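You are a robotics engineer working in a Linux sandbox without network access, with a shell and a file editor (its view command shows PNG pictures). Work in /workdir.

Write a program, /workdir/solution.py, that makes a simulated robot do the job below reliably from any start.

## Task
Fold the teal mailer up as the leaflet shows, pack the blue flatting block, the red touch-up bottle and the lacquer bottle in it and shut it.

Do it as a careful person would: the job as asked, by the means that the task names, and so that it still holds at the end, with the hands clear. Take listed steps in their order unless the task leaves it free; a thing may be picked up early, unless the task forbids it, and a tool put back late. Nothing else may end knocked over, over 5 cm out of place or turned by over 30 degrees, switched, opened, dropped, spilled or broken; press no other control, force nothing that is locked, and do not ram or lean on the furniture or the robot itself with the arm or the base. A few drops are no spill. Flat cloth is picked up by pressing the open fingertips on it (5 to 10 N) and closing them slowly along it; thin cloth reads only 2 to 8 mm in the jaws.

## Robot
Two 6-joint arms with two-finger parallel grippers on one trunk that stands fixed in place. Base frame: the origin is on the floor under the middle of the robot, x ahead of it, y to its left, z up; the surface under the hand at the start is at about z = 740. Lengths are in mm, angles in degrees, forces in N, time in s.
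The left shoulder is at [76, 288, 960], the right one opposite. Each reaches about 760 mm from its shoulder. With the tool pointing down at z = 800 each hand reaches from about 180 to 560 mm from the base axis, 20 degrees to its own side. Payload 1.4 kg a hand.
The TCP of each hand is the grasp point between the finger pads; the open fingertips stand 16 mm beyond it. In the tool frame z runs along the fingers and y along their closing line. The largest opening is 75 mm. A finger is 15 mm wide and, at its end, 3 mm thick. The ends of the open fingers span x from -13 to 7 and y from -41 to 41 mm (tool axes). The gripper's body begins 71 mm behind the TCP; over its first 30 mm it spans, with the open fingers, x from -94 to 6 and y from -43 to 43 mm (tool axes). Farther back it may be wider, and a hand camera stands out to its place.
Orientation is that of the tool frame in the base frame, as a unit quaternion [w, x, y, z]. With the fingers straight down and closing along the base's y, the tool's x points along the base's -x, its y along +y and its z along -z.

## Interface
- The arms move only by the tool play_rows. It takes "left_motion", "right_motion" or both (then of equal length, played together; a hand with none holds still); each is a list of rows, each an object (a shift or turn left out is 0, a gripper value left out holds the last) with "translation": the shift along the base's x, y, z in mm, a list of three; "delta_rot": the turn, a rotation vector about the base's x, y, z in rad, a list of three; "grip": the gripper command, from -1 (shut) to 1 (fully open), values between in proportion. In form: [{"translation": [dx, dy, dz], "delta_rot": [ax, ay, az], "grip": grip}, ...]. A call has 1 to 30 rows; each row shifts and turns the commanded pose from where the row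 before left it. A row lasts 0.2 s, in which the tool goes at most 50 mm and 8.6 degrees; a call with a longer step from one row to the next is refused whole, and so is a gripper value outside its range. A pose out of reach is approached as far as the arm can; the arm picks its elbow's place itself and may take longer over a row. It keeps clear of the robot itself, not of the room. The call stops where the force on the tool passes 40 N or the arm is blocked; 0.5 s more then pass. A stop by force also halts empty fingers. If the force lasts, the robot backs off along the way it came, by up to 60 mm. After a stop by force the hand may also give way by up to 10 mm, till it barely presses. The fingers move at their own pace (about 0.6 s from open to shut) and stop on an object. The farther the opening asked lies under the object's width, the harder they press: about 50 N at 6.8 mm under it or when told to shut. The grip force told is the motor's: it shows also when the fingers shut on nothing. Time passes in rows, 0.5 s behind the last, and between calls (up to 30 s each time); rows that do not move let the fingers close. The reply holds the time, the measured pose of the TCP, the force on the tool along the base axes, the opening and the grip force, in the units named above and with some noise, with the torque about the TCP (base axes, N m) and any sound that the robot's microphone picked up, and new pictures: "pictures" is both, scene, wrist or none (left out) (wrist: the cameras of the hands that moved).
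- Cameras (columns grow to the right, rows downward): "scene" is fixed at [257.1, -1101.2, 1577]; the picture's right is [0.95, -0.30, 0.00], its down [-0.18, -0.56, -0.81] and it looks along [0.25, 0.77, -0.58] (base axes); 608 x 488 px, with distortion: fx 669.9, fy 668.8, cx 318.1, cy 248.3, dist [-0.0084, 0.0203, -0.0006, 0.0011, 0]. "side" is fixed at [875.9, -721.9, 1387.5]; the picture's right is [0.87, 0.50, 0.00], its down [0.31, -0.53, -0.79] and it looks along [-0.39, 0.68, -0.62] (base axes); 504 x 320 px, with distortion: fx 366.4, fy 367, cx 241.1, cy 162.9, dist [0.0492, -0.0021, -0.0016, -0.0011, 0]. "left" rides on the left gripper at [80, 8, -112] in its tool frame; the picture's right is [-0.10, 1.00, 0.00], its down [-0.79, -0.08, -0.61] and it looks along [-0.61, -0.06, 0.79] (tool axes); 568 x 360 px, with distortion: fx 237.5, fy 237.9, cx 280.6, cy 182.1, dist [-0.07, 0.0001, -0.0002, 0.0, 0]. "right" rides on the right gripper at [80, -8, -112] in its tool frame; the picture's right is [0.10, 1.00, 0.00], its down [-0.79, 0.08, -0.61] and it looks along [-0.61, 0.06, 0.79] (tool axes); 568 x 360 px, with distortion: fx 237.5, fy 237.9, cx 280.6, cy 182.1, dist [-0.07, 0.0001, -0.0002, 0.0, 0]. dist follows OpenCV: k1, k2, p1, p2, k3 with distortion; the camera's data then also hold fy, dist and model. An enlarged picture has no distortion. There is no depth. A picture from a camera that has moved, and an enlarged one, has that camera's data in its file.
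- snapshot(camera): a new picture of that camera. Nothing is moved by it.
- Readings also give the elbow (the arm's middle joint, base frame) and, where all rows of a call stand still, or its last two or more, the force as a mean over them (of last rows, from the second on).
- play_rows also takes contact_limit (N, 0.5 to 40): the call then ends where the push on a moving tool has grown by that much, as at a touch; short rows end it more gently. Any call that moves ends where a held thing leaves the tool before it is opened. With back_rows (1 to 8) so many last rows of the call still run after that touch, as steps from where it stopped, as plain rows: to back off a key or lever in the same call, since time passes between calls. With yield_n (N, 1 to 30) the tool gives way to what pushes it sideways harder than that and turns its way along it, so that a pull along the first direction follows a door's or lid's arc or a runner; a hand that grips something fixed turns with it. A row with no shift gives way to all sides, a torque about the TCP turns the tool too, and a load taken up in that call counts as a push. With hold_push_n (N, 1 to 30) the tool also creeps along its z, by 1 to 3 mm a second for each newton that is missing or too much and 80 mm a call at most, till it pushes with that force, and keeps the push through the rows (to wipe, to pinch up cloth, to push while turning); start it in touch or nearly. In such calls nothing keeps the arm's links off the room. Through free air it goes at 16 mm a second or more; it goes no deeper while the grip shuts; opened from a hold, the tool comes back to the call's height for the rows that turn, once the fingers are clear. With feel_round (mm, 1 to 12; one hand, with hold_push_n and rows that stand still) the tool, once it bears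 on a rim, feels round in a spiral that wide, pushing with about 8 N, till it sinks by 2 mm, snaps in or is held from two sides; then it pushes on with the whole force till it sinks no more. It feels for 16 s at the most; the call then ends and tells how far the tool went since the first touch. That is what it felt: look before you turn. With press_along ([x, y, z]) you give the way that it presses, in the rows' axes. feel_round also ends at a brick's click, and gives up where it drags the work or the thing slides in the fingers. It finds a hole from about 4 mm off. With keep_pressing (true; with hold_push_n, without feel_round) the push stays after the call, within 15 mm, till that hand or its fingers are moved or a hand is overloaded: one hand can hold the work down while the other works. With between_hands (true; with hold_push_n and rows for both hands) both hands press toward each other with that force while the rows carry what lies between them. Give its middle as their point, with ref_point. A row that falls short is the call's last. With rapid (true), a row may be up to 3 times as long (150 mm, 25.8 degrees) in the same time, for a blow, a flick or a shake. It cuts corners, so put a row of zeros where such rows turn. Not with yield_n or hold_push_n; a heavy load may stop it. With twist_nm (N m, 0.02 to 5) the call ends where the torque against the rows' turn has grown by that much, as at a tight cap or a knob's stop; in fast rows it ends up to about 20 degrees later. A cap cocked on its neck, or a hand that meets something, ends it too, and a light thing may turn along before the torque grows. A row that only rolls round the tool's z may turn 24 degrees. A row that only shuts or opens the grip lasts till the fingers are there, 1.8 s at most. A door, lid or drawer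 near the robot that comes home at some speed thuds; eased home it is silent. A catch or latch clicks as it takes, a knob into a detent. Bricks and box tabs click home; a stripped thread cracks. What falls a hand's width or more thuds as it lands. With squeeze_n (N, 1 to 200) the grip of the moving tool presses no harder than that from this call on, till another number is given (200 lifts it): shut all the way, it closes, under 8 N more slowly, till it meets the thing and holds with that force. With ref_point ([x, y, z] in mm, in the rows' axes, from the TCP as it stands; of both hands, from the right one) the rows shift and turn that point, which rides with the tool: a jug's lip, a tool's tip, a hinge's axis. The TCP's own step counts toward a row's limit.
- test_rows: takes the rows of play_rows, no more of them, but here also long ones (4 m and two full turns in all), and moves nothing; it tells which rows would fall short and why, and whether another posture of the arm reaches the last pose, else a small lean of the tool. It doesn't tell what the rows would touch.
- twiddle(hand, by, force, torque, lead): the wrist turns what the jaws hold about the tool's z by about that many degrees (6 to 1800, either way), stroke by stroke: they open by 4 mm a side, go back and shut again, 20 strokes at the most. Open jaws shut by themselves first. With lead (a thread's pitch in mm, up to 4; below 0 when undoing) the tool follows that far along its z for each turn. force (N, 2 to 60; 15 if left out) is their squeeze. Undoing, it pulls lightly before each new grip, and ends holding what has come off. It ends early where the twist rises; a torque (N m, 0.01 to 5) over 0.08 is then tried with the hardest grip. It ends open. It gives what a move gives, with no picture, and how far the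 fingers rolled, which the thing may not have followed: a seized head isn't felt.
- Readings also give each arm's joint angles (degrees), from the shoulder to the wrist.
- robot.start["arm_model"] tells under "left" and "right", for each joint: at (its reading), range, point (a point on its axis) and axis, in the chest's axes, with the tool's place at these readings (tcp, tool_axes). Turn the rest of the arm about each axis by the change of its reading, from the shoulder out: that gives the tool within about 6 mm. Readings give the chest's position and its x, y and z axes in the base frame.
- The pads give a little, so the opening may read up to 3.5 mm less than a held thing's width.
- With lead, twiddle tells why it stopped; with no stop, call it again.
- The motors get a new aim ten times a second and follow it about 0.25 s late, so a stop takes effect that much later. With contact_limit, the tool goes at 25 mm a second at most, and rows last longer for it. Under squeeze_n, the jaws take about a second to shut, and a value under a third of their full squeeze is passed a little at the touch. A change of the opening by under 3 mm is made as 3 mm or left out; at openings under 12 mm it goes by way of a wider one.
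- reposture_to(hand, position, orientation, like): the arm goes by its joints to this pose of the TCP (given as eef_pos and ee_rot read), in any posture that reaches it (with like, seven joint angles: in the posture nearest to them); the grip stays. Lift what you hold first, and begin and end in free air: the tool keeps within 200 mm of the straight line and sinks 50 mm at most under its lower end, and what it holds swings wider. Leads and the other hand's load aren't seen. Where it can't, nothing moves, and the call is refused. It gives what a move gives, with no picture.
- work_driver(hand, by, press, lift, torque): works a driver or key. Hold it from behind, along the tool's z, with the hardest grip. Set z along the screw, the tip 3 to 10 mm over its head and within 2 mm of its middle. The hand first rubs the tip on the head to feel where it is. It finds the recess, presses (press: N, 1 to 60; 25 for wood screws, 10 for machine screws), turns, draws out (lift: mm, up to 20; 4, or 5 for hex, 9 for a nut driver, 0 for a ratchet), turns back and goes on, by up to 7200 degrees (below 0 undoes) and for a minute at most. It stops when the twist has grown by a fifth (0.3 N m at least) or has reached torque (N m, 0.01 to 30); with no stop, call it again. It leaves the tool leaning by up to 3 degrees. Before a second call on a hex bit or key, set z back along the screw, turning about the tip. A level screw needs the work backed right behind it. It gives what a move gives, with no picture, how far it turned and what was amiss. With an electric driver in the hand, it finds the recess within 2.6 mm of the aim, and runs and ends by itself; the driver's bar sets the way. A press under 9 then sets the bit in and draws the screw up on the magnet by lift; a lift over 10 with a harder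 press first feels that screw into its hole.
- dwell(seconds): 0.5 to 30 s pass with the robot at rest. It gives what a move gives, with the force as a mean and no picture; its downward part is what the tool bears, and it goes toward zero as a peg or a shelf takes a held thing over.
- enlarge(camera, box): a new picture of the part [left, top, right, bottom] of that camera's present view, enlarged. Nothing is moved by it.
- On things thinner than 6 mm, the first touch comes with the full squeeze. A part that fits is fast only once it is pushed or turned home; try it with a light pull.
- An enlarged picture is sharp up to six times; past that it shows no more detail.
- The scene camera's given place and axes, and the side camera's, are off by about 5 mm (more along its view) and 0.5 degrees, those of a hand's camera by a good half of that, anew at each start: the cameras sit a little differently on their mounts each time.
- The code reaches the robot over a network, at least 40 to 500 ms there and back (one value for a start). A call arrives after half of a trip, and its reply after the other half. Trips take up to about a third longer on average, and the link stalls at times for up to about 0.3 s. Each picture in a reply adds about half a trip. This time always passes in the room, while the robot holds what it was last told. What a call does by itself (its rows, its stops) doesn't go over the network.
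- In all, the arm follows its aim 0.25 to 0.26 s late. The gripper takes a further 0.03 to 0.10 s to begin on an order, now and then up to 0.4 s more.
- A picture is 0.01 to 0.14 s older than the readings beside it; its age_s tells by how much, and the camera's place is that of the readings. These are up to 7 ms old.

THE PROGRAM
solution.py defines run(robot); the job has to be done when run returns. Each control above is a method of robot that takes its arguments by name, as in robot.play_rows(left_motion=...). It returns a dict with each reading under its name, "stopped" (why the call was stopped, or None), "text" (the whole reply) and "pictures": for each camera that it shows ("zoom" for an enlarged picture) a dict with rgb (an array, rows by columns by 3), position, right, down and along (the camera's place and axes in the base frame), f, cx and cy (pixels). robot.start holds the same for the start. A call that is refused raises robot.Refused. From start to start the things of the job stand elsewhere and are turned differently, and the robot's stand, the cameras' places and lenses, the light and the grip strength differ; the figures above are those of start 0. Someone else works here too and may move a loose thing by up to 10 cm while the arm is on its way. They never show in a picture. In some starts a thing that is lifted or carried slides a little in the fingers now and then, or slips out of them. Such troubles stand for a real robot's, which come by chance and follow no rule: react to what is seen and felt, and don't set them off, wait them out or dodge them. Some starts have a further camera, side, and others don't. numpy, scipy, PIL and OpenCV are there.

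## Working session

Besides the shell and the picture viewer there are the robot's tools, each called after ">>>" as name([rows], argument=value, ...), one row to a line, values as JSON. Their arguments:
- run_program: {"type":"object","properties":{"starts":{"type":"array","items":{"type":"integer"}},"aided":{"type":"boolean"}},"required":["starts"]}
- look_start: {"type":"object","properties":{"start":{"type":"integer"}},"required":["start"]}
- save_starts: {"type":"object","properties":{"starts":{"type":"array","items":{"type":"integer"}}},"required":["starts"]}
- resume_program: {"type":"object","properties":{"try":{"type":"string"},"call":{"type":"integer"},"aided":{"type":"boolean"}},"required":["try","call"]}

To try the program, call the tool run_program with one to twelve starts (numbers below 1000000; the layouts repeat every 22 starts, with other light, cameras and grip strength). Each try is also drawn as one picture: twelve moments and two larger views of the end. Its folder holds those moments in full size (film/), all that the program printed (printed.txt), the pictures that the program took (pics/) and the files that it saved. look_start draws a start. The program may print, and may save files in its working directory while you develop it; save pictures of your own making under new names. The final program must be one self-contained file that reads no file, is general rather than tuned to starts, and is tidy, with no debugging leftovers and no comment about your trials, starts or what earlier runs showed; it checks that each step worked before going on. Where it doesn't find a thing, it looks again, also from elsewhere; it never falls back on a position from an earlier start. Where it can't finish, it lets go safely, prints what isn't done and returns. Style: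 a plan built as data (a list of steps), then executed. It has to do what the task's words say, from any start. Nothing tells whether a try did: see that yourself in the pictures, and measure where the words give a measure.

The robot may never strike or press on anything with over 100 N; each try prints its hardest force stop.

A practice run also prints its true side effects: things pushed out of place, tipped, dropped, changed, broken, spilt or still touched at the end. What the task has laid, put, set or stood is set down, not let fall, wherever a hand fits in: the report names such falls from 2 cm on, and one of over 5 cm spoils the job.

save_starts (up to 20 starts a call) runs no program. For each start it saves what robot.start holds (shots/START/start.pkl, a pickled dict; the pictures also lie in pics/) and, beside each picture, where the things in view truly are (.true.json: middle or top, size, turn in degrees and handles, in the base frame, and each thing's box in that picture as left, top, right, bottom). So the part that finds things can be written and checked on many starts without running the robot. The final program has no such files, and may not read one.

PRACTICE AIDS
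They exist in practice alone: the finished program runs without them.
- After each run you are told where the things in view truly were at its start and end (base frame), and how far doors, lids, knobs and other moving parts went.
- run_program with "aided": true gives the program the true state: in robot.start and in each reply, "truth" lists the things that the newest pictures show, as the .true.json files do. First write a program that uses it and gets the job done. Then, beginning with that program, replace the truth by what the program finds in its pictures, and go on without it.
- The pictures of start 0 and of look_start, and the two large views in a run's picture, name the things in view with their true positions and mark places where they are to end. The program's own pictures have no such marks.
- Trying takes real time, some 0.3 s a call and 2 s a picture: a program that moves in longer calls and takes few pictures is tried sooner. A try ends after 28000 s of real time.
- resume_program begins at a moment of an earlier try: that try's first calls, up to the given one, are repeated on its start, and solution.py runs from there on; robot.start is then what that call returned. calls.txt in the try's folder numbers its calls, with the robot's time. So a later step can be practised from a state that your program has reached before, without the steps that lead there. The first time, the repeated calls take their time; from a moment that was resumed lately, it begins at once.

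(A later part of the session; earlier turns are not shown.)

```bash
cd /workdir; ls; wc -l src/*; cat mk.sh
```

```text
box.py
devlib.py
dry.py
e.py
kin.py
mk.sh
mont.py
pics
runs
shots
solution.py
src
start0
tmp
vis.py
  166 src/a_geo.py
  106 src/b_arm.py
  136 src/c_see.py
  158 src/d_fit.py
  109 src/e_rig.py
  260 src/f_steps.py
   14 src/y_exp.py
   92 src/z_dev.py
 1041 total
#!/bin/bash
# mk.sh [last] [run step]
cd /workdir; { cat src/[a-z]_*.py; echo "LAST=${1:-None}"; if [ -n "$2" ]; then echo "RESUME=('$2',$3)"; else echo "RESUME=None"; fi; } > solution.py
python -m pyflakes solution.py 2>/dev/null | head; python -c "import ast;ast.parse(open('solution.py').read())"
[ -n "$2" ] && grep -h "== \(step\|end\) $3 " runs/$2/log.txt; true
```

```bash
cd /workdir; cat src/a_geo.py src/b_arm.py src/e_rig.py
```

```text
import cv2
import numpy as np
from scipy.spatial.transform import Rotation

TABLE = 740.0
CARD = 3.0
UP = np.array([0.0, 0.0, 1.0])
TIP = np.array([0.0, 0.0, 16.0])
CORNER = np.array([5.0, 0.0, 16.0])
HANDS = ("left", "right")
OTHER = {"left": "right", "right": "left"}
OUTWARD = {"left": 1, "right": -1}


class Trouble(Exception):
    """A step did not come out as it should."""


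# ---------------------------------------------------------------- geometry

def vec(*values):
    return np.array(values, float)


def unit(v):
    return np.asarray(v, float) / np.linalg.norm(v)


def sin(degrees):
    return np.sin(np.radians(degrees))


def cos(degrees):
    return np.cos(np.radians(degrees))


def wrap(degrees):
    return (degrees + 180) % 360 - 180


def heading(degrees):
    return vec(cos(degrees), sin(degrees), 0)


def bearing(v):
    return np.degrees(np.arctan2(v[1], v[0]))


def rot(rotvec):
    return cv2.Rodrigues(np.asarray(rotvec, float))[0]


def turn(axis, degrees):
    return rot(np.asarray(axis, float) * np.radians(degrees))


def rotvec(R):
    return Rotation.from_matrix(R).as_rotvec()


def inside(polygon, points):
    a, b = polygon, np.roll(polygon, -1, 0)
    x, y = points[:, :1], points[:, 1:2]
    cut = (b[:, 0] - a[:, 0]) * (y - a[:, 1]) / (b[:, 1] - a[:, 1] + 1e-12) + a[:, 0]
    return (((a[:, 1] > y) != (b[:, 1] > y)) & (x < cut)).sum(1) % 2 == 1


# ---------------------------------------------------------------- the mailer
# Its frame lies under the middle of the floor panel: u to the right, v toward the lid, w up.

def make_panels():
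    """name: (parent, point on the crease, axis that folds it inward, outline on the flat blank)"""
    def arc(u, v, radius, first, last, n):
        return [(u + radius * cos(t), v + radius * sin(t)) for t in np.linspace(first, last, n)]

    def strip(u0, u1, half0, half1):
        return [(u0, -half0), (u1, -half1), (u1, half1), (u0, half0)]

    def band(half, v0, v1):
        return [(-half, v0), (half, v0), (half, v1), (-half, v1)]

    panels = {
        "floor": (None, (0, 0), (1, 0), band(85.7, -49, 49)),
        "front": ("floor", (0, -49), (-1, 0),
                  [(-82.4, -49), (-82.4, -114)] + arc(0, -114, 11, 180, 0, 7) + [(82.4, -114), (82.4, -49)]),
        "back": ("floor", (0, 49), (1, 0), band(82.4, 49, 114)),
        "lid": ("back", (0, 114), (1, 0), band(74.4, 114, 208.6)),
        "tuck": ("lid", (0, 208.6), (1, 0),
                 [(-69.4, 208.6), (69.4, 208.6)] + arc(45.4, 243, 24, 0, 90, 5) + arc(-45.4, 243, 24, 90, 180, 5)),
    }
    ear = [(82.4, 52), (123, 52), (126.5, 55.5), (126.5, 97), (102, 111), (82.4, 112)]
    wing = [(74.4, 117), (84, 118), (94, 122), (104, 129), (116, 140), (129.5, 156), (129.5, 182), (74.4, 202)]
    for sign, side in ((-1, "left "), (1, "right ")):
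        for name, parent, outline in (
                ("front ear", "front", [(u, -v) for u, v in ear[::-1]]),
                ("back ear", "back", ear),
                ("wing", "lid", wing),
                ("outer", "floor", strip(85.7, 150.8, 50, 50)),
                ("top", side + "outer", strip(150.8, 157.5, 46, 46)),
                ("inner", side + "top", strip(157.5, 219.5, 46, 43.5))):
            panels[side + name] = (parent, (sign * outline[0][0], 0), (0, -sign),
                                   [(sign * u, v) for u, v in outline[::sign]])
    return {name: (parent, vec(*point, CARD / 2), vec(*axis, 0), np.array(outline, float))
            for name, (parent, point, axis, outline) in panels.items()}


def make_rim(spacing=4.0):
    """Points along all outlines: their panel, place, outward direction and whether they lie on a crease."""
    rows = []
    for index, name in enumerate(NAMES):
        outline = PANELS[name][3]
        for a, b in zip(outline, np.roll(outline, -1, 0)):
            n = max(1, round(np.linalg.norm(b - a) / spacing))
            out = unit([b[1] - a[1], a[0] - b[0]])
            points = a + np.outer((np.arange(n) + 0.5) / n, b - a)
            crease = np.any([inside(PANELS[m][3], points + 0.4 * out) for m in NAMES if m != name], 0)
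            rows += [(index, *point, *out, flag) for point, flag in zip(points, crease)]
    rows = np.array(rows)
    return rows[:, 0].astype(int), rows[:, 1:3], rows[:, 3:5], rows[:, 5] > 0


def hangs_on(name, crease):
    return name is not None and (name == crease or hangs_on(PANELS[name][0], crease))


PANELS = make_panels()
NAMES = list(PANELS)
CREASES = NAMES[1:]
RIM_PANEL, RIM_POINT, RIM_OUT, RIM_CREASE = make_rim()
HANGS_ON = np.array([[hangs_on(name, crease) for crease in CREASES] for name in NAMES])


class Mailer:
    """Its state: place (3), tilt about x and y, yaw, then the angle of every crease (mm, degrees)."""
    KEYS = ["x", "y", "z", "tilt x", "tilt y", "yaw"] + CREASES

    def __init__(self, state):
        self.state = np.array(state, float)
        self.p = self.state[:3]
        self.R = rot(np.radians([state[3], state[4], 0])) @ turn(UP, state[5])
        self.u, self.v = self.R[:, 0], self.R[:, 1]

    def __getitem__(self, key):
        return self.state[self.KEYS.index(key)]

    def at(self, u, v, w=0.0):
        return self.p + self.R @ vec(u, v, w)

    def local(self, points):
        return (points - self.p) @ self.R

    def frames(self):
        frames = {"floor": (self.R, self.p)}
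        for name, angle in zip(CREASES, self.state[6:]):
            parent, point, axis, _ = PANELS[name]
            R, p = frames[parent]
            fold = turn(axis, angle)
            frames[name] = (R @ fold, p + R @ (point - fold @ point))
        return frames

    def on(self, panel, u, v, w=CARD / 2):
        """Where a point of the flat blank is now."""
        R, p = self.frames()[panel]
        return p + R @ vec(u, v, w)


# ---------------------------------------------------------------- the arms

class Arm:
    """One arm's kinematics, and the errors between its readings and where the hand truly is.

    error: joint offsets (6, degrees), sag under its weight (6, degrees), camera mount (3 mm, 3 degrees).
    """
    JOINTS = [0, 1, 3, 4, 5, 6]
    ERROR_SPREAD = vec(1.2, 1.8, 2.2, 3, 3, 3, 0, .3, .5, .7, .3, 0, 2.2, 2.2, 2.2, .3, .3, .3)
    PLAY_SPREAD = vec(.1, .1, .12, .25, .25, .25)

    def __init__(self, name, start):
        model, chest = start["arm_model"][name], np.array(start["chest position"], float)
        self.name = name
        self.q0 = np.array(model["at"], float)[self.JOINTS]
        self.limits = np.array(model["range"], float)[self.JOINTS]
        self.points = np.array(model["point"], float)[self.JOINTS] + chest
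        self.axes = np.array([unit(model["axis"][j]) for j in self.JOINTS])
        self.tcp = np.array(model["tcp"], float) + chest
        self.R0 = Rotation.from_matrix(np.array(model["tool_axes"]).T).as_matrix()
        self.base = vec(*self.points[0][:2], TABLE)
        self.error = np.zeros(18)
        self.read(start)
        self.resync()
        self.unsure = False

    def read(self, reply):
        self.q = np.array(reply[self.name + "_joint angles"], float)[self.JOINTS]
        self.read_p = np.array(reply[self.name + "_eef_pos"], float)
        self.read_R = Rotation.from_quat(np.roll(reply[self.name + "_ee_rot"], -1)).as_matrix()
        self.gap = reply[self.name + "_finger_gap"]
        self.force = np.array(reply[self.name + "_force"], float)

    def resync(self):
        """After a stop the robot's command is where the hand has got to."""
        self.command, self.aim, self.aim_q = (self.read_p, self.read_R), self.pose(), self.q
        self.unsure = True

    def forward(self, q):
        R, t, points, axes = np.eye(3), np.zeros(3), [], []
        for point, axis, angle in zip(self.points, self.axes, q - self.q0):
            points.append(R @ point + t)
            axes.append(R @ axis)
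            joint = turn(axis, angle)
            R, t = R @ joint, t + R @ (point - joint @ point)
        return R @ self.tcp + t, R @ self.R0, np.array(points), np.array(axes)

    def inverse(self, p, R, q=None):
        """Joint angles for a pose, and how far they keep from their limits (below zero: out of reach)."""
        q = vec(bearing(p - self.base), 40, 90, 35, 90, 0) if q is None else q
        for _ in range(30):
            p_now, R_now, points, axes = self.forward(q)
            miss = np.r_[p - p_now, 200 * rotvec(R @ R_now.T)]
            if np.linalg.norm(miss) < 0.2:
                q = wrap(q)
                return q, np.minimum(q - self.limits[:, 0], self.limits[:, 1] - q).min()
            J = np.vstack([np.cross(axes, p_now - points).T, 200 * axes.T])
            step = np.degrees(J.T @ np.linalg.solve(J @ J.T + 9 * np.eye(6), miss))
            q = q + step * min(1, 25 / np.abs(step).max())
        return np.clip(wrap(q), *self.limits.T), -90.0

    def offsets(self, q, error):
        p, _, points, axes = self.forward(q)
        return error[:6] + error[6:12] * (np.cross(p - points, -UP) * axes).sum(1) / 400

    def drift(self, q, error, play=0):
        """The rigid motion (R, t) from the hand as read at these joint angles to the true hand."""
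        p0, R0 = self.forward(q)[:2]
        p1, R1 = self.forward(q + self.offsets(q, error) + play)[:2]
        return R1 @ R0.T, p1 - R1 @ R0.T @ p0

    def pose(self):
        R, t = self.drift(self.q, self.error)
        return R @ self.read_p + t, R @ self.read_R

    def tip(self, offset=TIP):
        p, R = self.pose()
        return p + R @ offset

    def command_for(self, p, R):
        """The pose to ask for so that the hand truly goes to (p, R)."""
        q, margin = self.inverse(p, R, self.aim_q)
        if margin > -20:
            self.aim_q = q - self.offsets(q, self.error)
        drift, t = self.drift(self.aim_q, self.error)
        return drift.T @ (p - t), drift.T @ R


def tool(along, closing, camera):
    """The hand's orientation: fingers along one direction, closing along another, its camera toward a third."""
    z = unit(along)
    x = unit(np.cross(closing, z))
    x = x if x @ camera > 0 else -x
    return np.column_stack([x, np.cross(z, x), z])


def leaning(toward, tilt):
    """A direction that leans from straight down toward a level one."""
    return unit([toward[0], toward[1], 0]) * sin(tilt) - UP * cos(tilt)


def tip_at(point, R, offset=TIP):
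    """The pose that puts a point of the hand (the fingertips, unless told otherwise) at a place."""
    return point - R @ offset, R


# ---------------------------------------------------------------- moving and looking

class Rig:
    """The robot, moved in true poses."""

    def __init__(self, robot):
        self.robot = robot
        self.arms = {hand: Arm(hand, robot.start) for hand in HANDS}
        self.known = Estimate(self.arms)
        self.fixed = {name: View(name, picture) for name, picture in robot.start["pictures"].items() if name not in HANDS}
        self.stopped = None

    @property
    def mailer(self):
        return self.known.mailer

    def take(self, reply):
        for arm in self.arms.values():
            if arm.name + "_eef_pos" in reply:
                arm.read(reply)
        return reply

    def line(self, hand, poses, step=35.0, swing=7.0):
        """Poses a row apart, on straight lines from the hand's present aim through the given ones."""
        (p, R), path = self.arms[hand].aim, []
        for p_next, R_next in poses:
            change = rotvec(R_next @ R.T)
            n = int(np.ceil(max(np.linalg.norm(p_next - p) / step, np.degrees(np.linalg.norm(change)) / swing, 0.5)))
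            path += [(p + (p_next - p) * t, rot(change * t) @ R) for t in np.arange(1, n + 1) / n]
            p, R = p_next, R_next
        return path

    def play(self, paths, gaps=None, **options):
        """Run paths {hand: poses}, together. gaps {hand: opening, or one for each pose}. False if it was cut short."""
        n = max(len(path) for path in paths.values())
        rows = {}
        for hand, path in paths.items():
            arm, gap = self.arms[hand], (gaps or {}).get(hand)
            p, R = arm.command
            rows[hand] = []
            for i in range(n):
                k = (i * len(path)) // n
                p_next, R_next = arm.command_for(*path[k])
                shift, change = p_next - p, rotvec(R_next @ R.T)
                shift *= min(1, 48 / (np.linalg.norm(shift) + 1e-9))
                change *= min(1, 0.147 / (np.linalg.norm(change) + 1e-9))
                row = {"translation": shift.tolist(), "delta_rot": change.tolist()}
                if gap is not None:
                    row["grip"] = float(np.clip((gap if np.isscalar(gap) else gap[k]) / 37.5 - 1, -1, 1))
                rows[hand].append(row)
                p, R = p + shift, rot(change) @ R
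            arm.command, arm.aim = (p, R), path[-1]
        for first in range(0, n, 30):
            try:
                reply = self.take(self.robot.play_rows(**{h + "_motion": r[first:first + 30] for h, r in rows.items()}, **options))
                self.stopped = reply["stopped"] or ("out of reach" if "out of reach" in reply["text"] else None)
            except self.robot.Refused as refusal:
                self.stopped = str(refusal)
            if self.stopped:
                for hand in paths:
                    self.arms[hand].resync()
                return False
        return True

    def move(self, hand, *poses, gap=None, step=35.0, swing=7.0, **options):
        return self.play({hand: self.line(hand, poses, step, swing)}, {hand: gap}, **options)

    def recover(self, hand):
        """After a stop the robot's command isn't known exactly: set it anew, in free air."""
        arm = self.arms[hand]
        if getattr(arm, "unsure", False):
            p, R = arm.command_for(*arm.aim)
            self.take(self.robot.reposture_to(hand=hand, position=p.tolist(), like=np.insert(arm.q, 2, 0).tolist(),
                                              orientation=np.roll(Rotation.from_matrix(R).as_quat(), 1).tolist()))
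            arm.command, arm.unsure = (p, R), False

    def shift(self, hand, by, **options):
        p, R = self.arms[hand].aim
        return self.move(hand, (p + by, R), **options)

    def grip(self, hand, gap, **options):
        return self.play({hand: [self.arms[hand].aim] * 2}, {hand: gap}, **options)

    def wait(self, seconds):
        self.take(self.robot.dwell(seconds=seconds))

    def picture(self, name, around=None, half=300.0):
        if name in HANDS:
            reply = self.take(self.robot.snapshot(camera=name))
            return self.known.place(View(name, reply["pictures"][name], self.arms[name]))
        if around is None:
            return self.known.place(View(name, self.take(self.robot.snapshot(camera=name))["pictures"][name]))
        camera = self.known.place(self.fixed[name])
        size = camera.size / 2 * min(1, 2 * half * camera.f[0] / np.linalg.norm(around - camera.p) / camera.size[0])
        middle = np.clip(camera.project(around), size, camera.size - size)
        box = [int(round(value)) for value in np.r_[middle - size, middle + size]]
        return self.known.place(View(name, self.take(self.robot.enlarge(camera=name, box=box))["pictures"]["zoom"]))

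    def look(self, *cameras, tries=0):
        """Fit the mailer to new pictures. The arms' errors may change with it, and their aims are kept true."""
        before = {hand: arm.drift(arm.aim_q, arm.error) for hand, arm in self.arms.items()}
        views = [self.picture(name, self.mailer.at(0, 30, 40)) for name in cameras]
        self.shares = self.known.fit(views, tries)
        for hand, arm in self.arms.items():
            (R0, t0), (R1, t1), (p, R) = before[hand], arm.drift(arm.aim_q, arm.error), arm.aim
            arm.aim = (R1 @ R0.T @ (p - t0) + t1, R1 @ R0.T @ R)
        return views
```

```bash
cd /workdir; cat src/c_see.py src/d_fit.py
```

```text
# ---------------------------------------------------------------- pictures

class View:
    """A picture with its camera. p and R are the camera's place and axes as best known."""

    def __init__(self, name, picture, arm=None):
        self.name, self.arm = name, arm
        self.image = cv2.GaussianBlur(np.asarray(picture["rgb"], np.float32), (0, 0), 0.7)
        self.given_p = self.p = np.array(picture["position"], float)
        axes = np.column_stack([picture["right"], picture["down"], picture["along"]])
        self.given_R = self.R = Rotation.from_matrix(axes).as_matrix()
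        self.f = vec(picture["f"], picture.get("fy", picture["f"]))
        self.centre = vec(picture["cx"], picture["cy"])
        self.dist = np.zeros(5) if picture.get("dist") is None else np.array(picture["dist"], float)
        self.size = vec(*self.image.shape[1::-1])
        if arm:
            self.q, self.tool_R, self.gap = arm.q, arm.read_R, arm.gap
        r, g, b = np.moveaxis(self.image, 2, 0)
        self.green = np.ascontiguousarray(g)
        self.teal = (np.minimum(g, b) - r - np.maximum(0, b - 1.15 * g)) / (r + g + b + 60)
        bench = (r - b) / (r + g + b + 60) > 0.045
        self.label = (self.teal > 0.06).astype(np.float32) - bench
        self.coarse = None

    def project(self, points):
        d = (np.asarray(points, float) - self.p) @ self.R
        x, y = np.moveaxis(d[..., :2] / np.maximum(d[..., 2:], 1e-3), -1, 0)
        k, r2 = self.dist, np.minimum(x * x + y * y, 3.3)
        radial = 1 + k[0] * r2 + k[1] * r2 ** 2 + k[4] * r2 ** 3
        bent = np.stack([x * radial + 2 * k[2] * x * y + k[3] * (r2 + 2 * x * x),
                         y * radial + k[2] * (r2 + 2 * y * y) + 2 * k[3] * x * y], -1)
        return np.where(((d[..., 2] > 15) & (r2 < 3.2))[..., None], self.centre + self.f * bent, -1e4)

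    def rays(self, pixels):
        K = np.array([[self.f[0], 0, self.centre[0]], [0, self.f[1], self.centre[1]], [0, 0, 1]])
        flat = cv2.undistortPoints(np.asarray(pixels, float).reshape(-1, 1, 2), K, self.dist)[:, 0]
        return np.c_[flat, np.ones(len(flat))] @ self.R.T

    def shows(self, pixels, border=4):
        return np.all((pixels > border) & (pixels < self.size - 1 - border), -1)

    @staticmethod
    def sample(layer, pixels):
        return cv2.remap(layer, np.asarray(pixels, np.float32), None, cv2.INTER_LINEAR)

    def overlap(self, frames, shrink=4):
        """How much of a mailer with these panel frames would fall on teal, less what would fall on the bench."""
        size = (self.size / shrink).astype(int)
        if self.coarse is None:
            grid = np.stack(np.meshgrid(np.arange(size[0]), np.arange(size[1])), -1) * shrink
            straight = np.dstack([(grid - self.centre) / self.f, np.ones(size[::-1])])
            self.coarse = self.sample(cv2.blur(self.label, (shrink, shrink)),
                                      self.project(self.p + 100 * straight @ self.R.T))
        mask = np.zeros(size[::-1], np.uint8)
        for name, (R, p) in frames.items():
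            d = (PANELS[name][3] @ R[:, :2].T + p + R[:, 2] * CARD / 2 - self.p) @ self.R
            if d[:, 2].max() > 20:
                pixels = (self.centre + self.f * d[:, :2] / np.maximum(d[:, 2:], 10)) / shrink
                cv2.fillPoly(mask, [np.round(pixels * 8).astype(np.int32)], 1, cv2.LINE_8, 3)
        return float((self.coarse * mask).sum())


def crossings(frames, eye, points):
    """For each ray from the eye and each panel: how far along it meets the panel (1: at its point)."""
    found = np.full((len(points), len(NAMES)), np.inf)
    for index, name in enumerate(NAMES):
        R, p = frames[name]
        origin, rays = (eye - p) @ R, (points - eye) @ R
        for face in (0, CARD):
            t = (face - origin[2]) / (rays[:, 2] + 1e-9)
            met = (t > 0) & inside(PANELS[name][3], origin[:2] + t[:, None] * rays[:, :2])
            found[met, index] = np.minimum(found[met, index], t[met])
    return found


def expected_edges(frames, view):
    """The points where the picture should show the end of a teal face, against the room or against a cut edge."""
    R = np.array([frames[name][0] for name in NAMES])[RIM_PANEL]
    normal, out = R[:, :, 2], np.einsum("nij,nj->ni", R[:, :, :2], RIM_OUT)
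    P = np.einsum("nij,nj->ni", R[:, :, :2], RIM_POINT) + np.array([frames[name][1] for name in NAMES])[RIM_PANEL]
    facing = ((view.p - P) * normal).sum(1) / np.linalg.norm(view.p - P, axis=1)
    P = P + normal * (facing[:, None] > 0) * CARD
    k = np.flatnonzero(view.shows(view.project(P)) & (np.abs(facing) > 0.15))
    P, out, along, panel = P[k], out[k], np.cross(normal[k], out[k]), RIM_PANEL[k]
    distance = np.linalg.norm(P - view.p, axis=1)
    ray = (P - view.p) / distance[:, None]
    across = np.cross(ray, along)
    across *= (np.sign((across * out).sum(1)) / np.linalg.norm(across, axis=1))[:, None]
    before = crossings(frames, view.p, P - out)
    before[np.arange(len(k)), panel] = np.inf
    cut = np.where(RIM_CREASE[k], 0, CARD * np.maximum(0, -(out * ray).sum(1)))
    beyond = crossings(frames, view.p, P + across * (cut + 1.2)[:, None]).min(1, initial=np.inf)
    free = np.isinf(beyond)
    use = (before.min(1, initial=np.inf) > 1 - 2 / distance) & (free | (cut * view.f[0] / distance > 1.2) & (beyond > 1))
    pixels = view.project(P)
    n = (view.project(P + along) - pixels)[:, ::-1] * [1, -1]
    n *= (np.sign(((view.project(P + across) - pixels) * n).sum(1)) / (np.linalg.norm(n, axis=1) + 1e-9))[:, None]
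    return {"P": P[use], "pixel": pixels[use], "normal": n[use], "panel": panel[use], "free": free[use]}


def find_edges(view, edges, reach):
    """How far from each expected point, along its normal, the picture has such an edge, and whether it has one."""
    if not len(edges["P"]):
        return np.zeros(0), np.zeros(0, bool)
    reach = np.broadcast_to(reach, len(edges["P"]))[:, None]
    s = np.arange(-np.ceil(reach.max()) - 2, np.ceil(reach.max()) + 2.1, 0.5)
    n = edges["normal"][:, None]
    line = edges["pixel"][:, None] + n * s[:, None]
    beside = [line + n[..., ::-1] * [shift, -shift] for shift in (-2, 0, 2)]
    teal = np.array([view.sample(view.teal, points) for points in beside])
    green = np.array([view.sample(view.green, points) for points in beside])
    fades = (teal[..., :-6] - teal[..., 6:]).min(0)
    darkens = 0.25 * ((green[..., :-6] - green[..., 6:]) / (green[..., :-6] + 20)).min(0)
    valid = (teal[1, :, :-6] > 0.08) & view.shows(line[:, 3:-3], 3)
    score, s = np.where(edges["free"][:, None], fades, np.maximum(fades, darkens)) * valid, s[3:-3]
    peak = (score >= np.roll(score, 1, 1)) & (score > np.roll(score, -1, 1)) & (score > 0.05) & (np.abs(s) <= reach)
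    peak &= np.roll(valid, 1, 1) & np.roll(valid, -1, 1)
    j = np.argmax(peak * (np.minimum(score, 0.15) + 0.05) / (1 + (s / (0.6 * reach)) ** 2), 1).clip(1, len(s) - 2)
    a, b, c = (score[np.arange(len(j)), j + k] for k in (-1, 0, 1))
    return s[j] + 0.25 * np.clip((a - c) / np.minimum(a - 2 * b + c, -1e-6), -1, 1), peak[np.arange(len(j)), j]


def find_fingertip(view, near):
    """The pixel of the dark fingertip that points up the picture near a pixel, or None."""
    x, y = np.round(near).astype(int)
    patch = cv2.resize(view.image[y - 14:y + 16, x - 14:x + 15].max(2), None, fx=4, fy=4, interpolation=cv2.INTER_CUBIC)
    dark, light = np.percentile(patch[-24:], 12), np.median(patch[:12])
    if light < 1.6 * dark or patch[:12].min() < 0.7 * light:
        return None
    parts = cv2.connectedComponents((patch < (dark + light) / 2).astype(np.uint8))[1]
    rows, columns = np.nonzero(parts == np.bincount(parts[-4], minlength=2)[1:].argmax() + 1)
    if not len(rows) or rows.min() < 12:
        return None
    return vec(x - 14 + (columns[rows < rows.min() + 6].mean() - 1.5) / 4, y - 14 + (rows.min() - 2) / 4)


class Estimate:
    """What is known about the arms' errors, the fixed cameras and the mailer, refined with every picture."""
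    PART = {"left": slice(0, 18), "right": slice(18, 36), "scene": slice(36, 42), "side": slice(42, 48),
            "left play": slice(48, 54), "right play": slice(54, 60), "mailer": slice(60, 60 + len(Mailer.KEYS))}
    EDGE_NOISE = 2.0

    def __init__(self, arms):
        self.arms = arms
        self.x = np.zeros(self.PART["mailer"].stop)
        fixed = vec(6, 6, 6, 0.5, 0.5, 0.5)
        self.cov = np.diag(np.r_[Arm.ERROR_SPREAD, Arm.ERROR_SPREAD, fixed, fixed, np.zeros(len(self.x) - 48)] ** 2)
        self.random = np.random.default_rng(0)

    @property
    def mailer(self):
        return Mailer(self.x[self.PART["mailer"]])

    def index(self, key):
        return self.PART["mailer"].start + Mailer.KEYS.index(key)

    def spread(self, key):
        return np.sqrt(self.cov[self.index(key), self.index(key)])

    def forget(self, indices, spread):
        self.cov[indices, :] = self.cov[:, indices] = 0
        self.cov[indices, indices] = np.square(spread)

    def expect(self, key, value=None, spread=0.0):
        """Take a new guess for one of the mailer's values."""
        if value is not None:
            self.x[self.index(key)] = value
        self.forget([self.index(key)], spread)

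    def loosen(self, keys, spread):
        for key in keys:
            self.cov[self.index(key), self.index(key)] += spread ** 2

    def trust_cameras(self):
        self.forget(np.arange(48), 0)

    def place(self, view, x=None):
        x = self.x if x is None else x
        error = x[self.PART[view.name]]
        if view.arm:
            R, t = view.arm.drift(view.q, error, x[self.PART[view.name + " play"]])
            view.p = R @ (view.given_p + view.tool_R @ error[12:15]) + t
            view.R = R @ rot(view.tool_R @ np.radians(error[15:])) @ view.given_R
        else:
            view.p, view.R = view.given_p + error[:3], rot(np.radians(error[3:])) @ view.given_R
        return view

    def camera_motion(self, view):
        """How the camera shifts and turns with each value."""
        motion = np.zeros((6, len(self.x)))
        self.place(view)
        p, R = view.p, view.R
        for part in [view.name] + [view.name + " play"] * bool(view.arm):
            for i in range(self.PART[part].start, self.PART[part].stop):
                if self.cov[i, i] > 0:
                    self.place(view, self.x + 0.1 * np.eye(len(self.x))[i])
                    motion[:, i] = np.r_[view.p - p, rotvec(view.R @ R.T)] / 0.1
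        self.place(view)
        return motion

    def slopes(self, view, motion, mailer, frames, P, normal, panel):
        """How each edge point moves along its normal in the picture with each value."""
        pixel = view.project(P)
        G = np.stack([((view.project(P + 0.1 * axis) - pixel) * normal).sum(1) / 0.1 for axis in np.eye(3)], 1)
        J = -np.hstack([G, np.cross(P - view.p, G)]) @ motion
        columns = [G, np.radians(np.cross(P - mailer.p, G))]
        for k, name in enumerate(CREASES):
            (R, p), (_, point, axis, _) = frames[name], PANELS[name]
            columns.append((np.radians((np.cross(R @ axis, P - p - R @ point) * G).sum(1)) * HANGS_ON[panel, k])[:, None])
        J[:, self.PART["mailer"]] = np.hstack(columns)
        return J

    def root(self):
        values, vectors = np.linalg.eigh(self.cov)
        return vectors[:, values > 1e-9] * np.sqrt(values[values > 1e-9])

    def search(self, views, motions, root, tries):
        """A rough fit by the areas of teal, for when the guess may be far off."""
        places = [(view.p, view.R) for view in views]

        def score(z):
            change = root @ z
            frames, total = Mailer((self.x + change)[self.PART["mailer"]]).frames(), 0.0
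            for view, motion, (p, R) in zip(views, motions, places):
                twist = motion @ change
                view.p, view.R = p + twist[:3], rot(twist[3:]) @ R
                total += view.overlap(frames)
            return total - 0.5 * z @ z

        best = np.zeros(root.shape[1])
        for width in (1.2, 0.8, 0.5, 0.35, 0.25, 0.15, 0.1):
            guesses = np.vstack([best, best + width * self.random.standard_normal((tries, len(best)))])
            top = guesses[np.argsort([-score(z) for z in guesses])[:5]]
            best = max([top[0], top.mean(0)], key=score)
        return best

    def fit(self, views, tries=0):
        """Bring the estimate into line with these pictures. Gives the share of expected edges found in each."""
        for hand in HANDS:
            self.x[self.PART[hand + " play"]] = 0
            self.forget(np.arange(len(self.x))[self.PART[hand + " play"]], Arm.PLAY_SPREAD)
        motions = [self.camera_motion(view) for view in views]
        root, x0 = self.root(), self.x.copy()
        z = self.search(views, motions, root, tries) if tries else np.zeros(root.shape[1])
        for width in np.array([1, 0.7, 0.45, 0.3, 0.2, 0.1, 0.05, 0]) * (1.0 if tries else 2.5):
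            self.x = x0 + root @ z
            mailer = self.mailer
            frames, rows, misses, reaches, shares = mailer.frames(), [], [], [], []
            for view, motion in zip(views, motions):
                edges = expected_edges(frames, self.place(view))
                J = self.slopes(view, motion, mailer, frames, edges["P"], edges["normal"], edges["panel"]) @ root
                reach = np.clip(width * np.linalg.norm(J, axis=1), 0, 32) + 3
                miss, found = find_edges(view, edges, reach)
                rows.append(J[found]), misses.append(miss[found]), reaches.append(reach[found])
                shares.append(found.sum() / (len(found) + 1))
            J, miss, reach = np.vstack(rows), np.concatenate(misses), np.concatenate(reaches)
            step = np.zeros(len(z))
            for soft in (1, 0.5, 0.35, 0.35):
                weight = 1 / (1 + ((miss - J @ step) / (soft * reach)) ** 2) ** 2 / (self.EDGE_NOISE * reach / 3) ** 2
                information = np.eye(len(z)) + J.T @ (J * weight[:, None])
                step = np.linalg.solve(information, J.T @ (weight * miss) - z)
            z = z + step
        self.x, self.cov = x0 + root @ z, root @ np.linalg.solve(information, root.T)
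        self.share_errors()
        for view in views:
            self.place(view)
        return shares

    def fit_fingertips(self, view):
        """The fingertips in a hand's own picture tell how its camera sits on the mount."""
        points = view.arm.read_p + np.array([[5.7, s * (view.gap / 2 + 2), 16] for s in (-1, 1)]) @ view.tool_R.T
        mount = np.arange(12, 18) + self.PART[view.name].start

        def pixels(error):
            view.p = view.given_p + view.tool_R @ error[:3]
            view.R = rot(view.tool_R @ np.radians(error[3:])) @ view.given_R
            return view.project(points)

        expected = pixels(self.x[mount])
        seen = [find_fingertip(view, pixel) for pixel in expected]
        if all(pixel is not None for pixel in seen):
            J = np.zeros((4, len(self.x)))
            J[:, mount] = np.column_stack([(pixels(self.x[mount] + 0.1 * e) - expected).ravel() / 0.1 for e in np.eye(6)])
            miss, noise = (seen - expected).ravel(), J @ self.cov @ J.T + 1.5 ** 2 * np.eye(4)
            if miss @ np.linalg.solve(noise, miss) < 20:
                gain = self.cov @ J.T @ np.linalg.inv(noise)
                self.x, self.cov = self.x + gain @ miss, self.cov - gain @ J @ self.cov
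        self.share_errors()

    def share_errors(self):
        for hand in HANDS:
            self.arms[hand].error = self.x[self.PART[hand]].copy()
```

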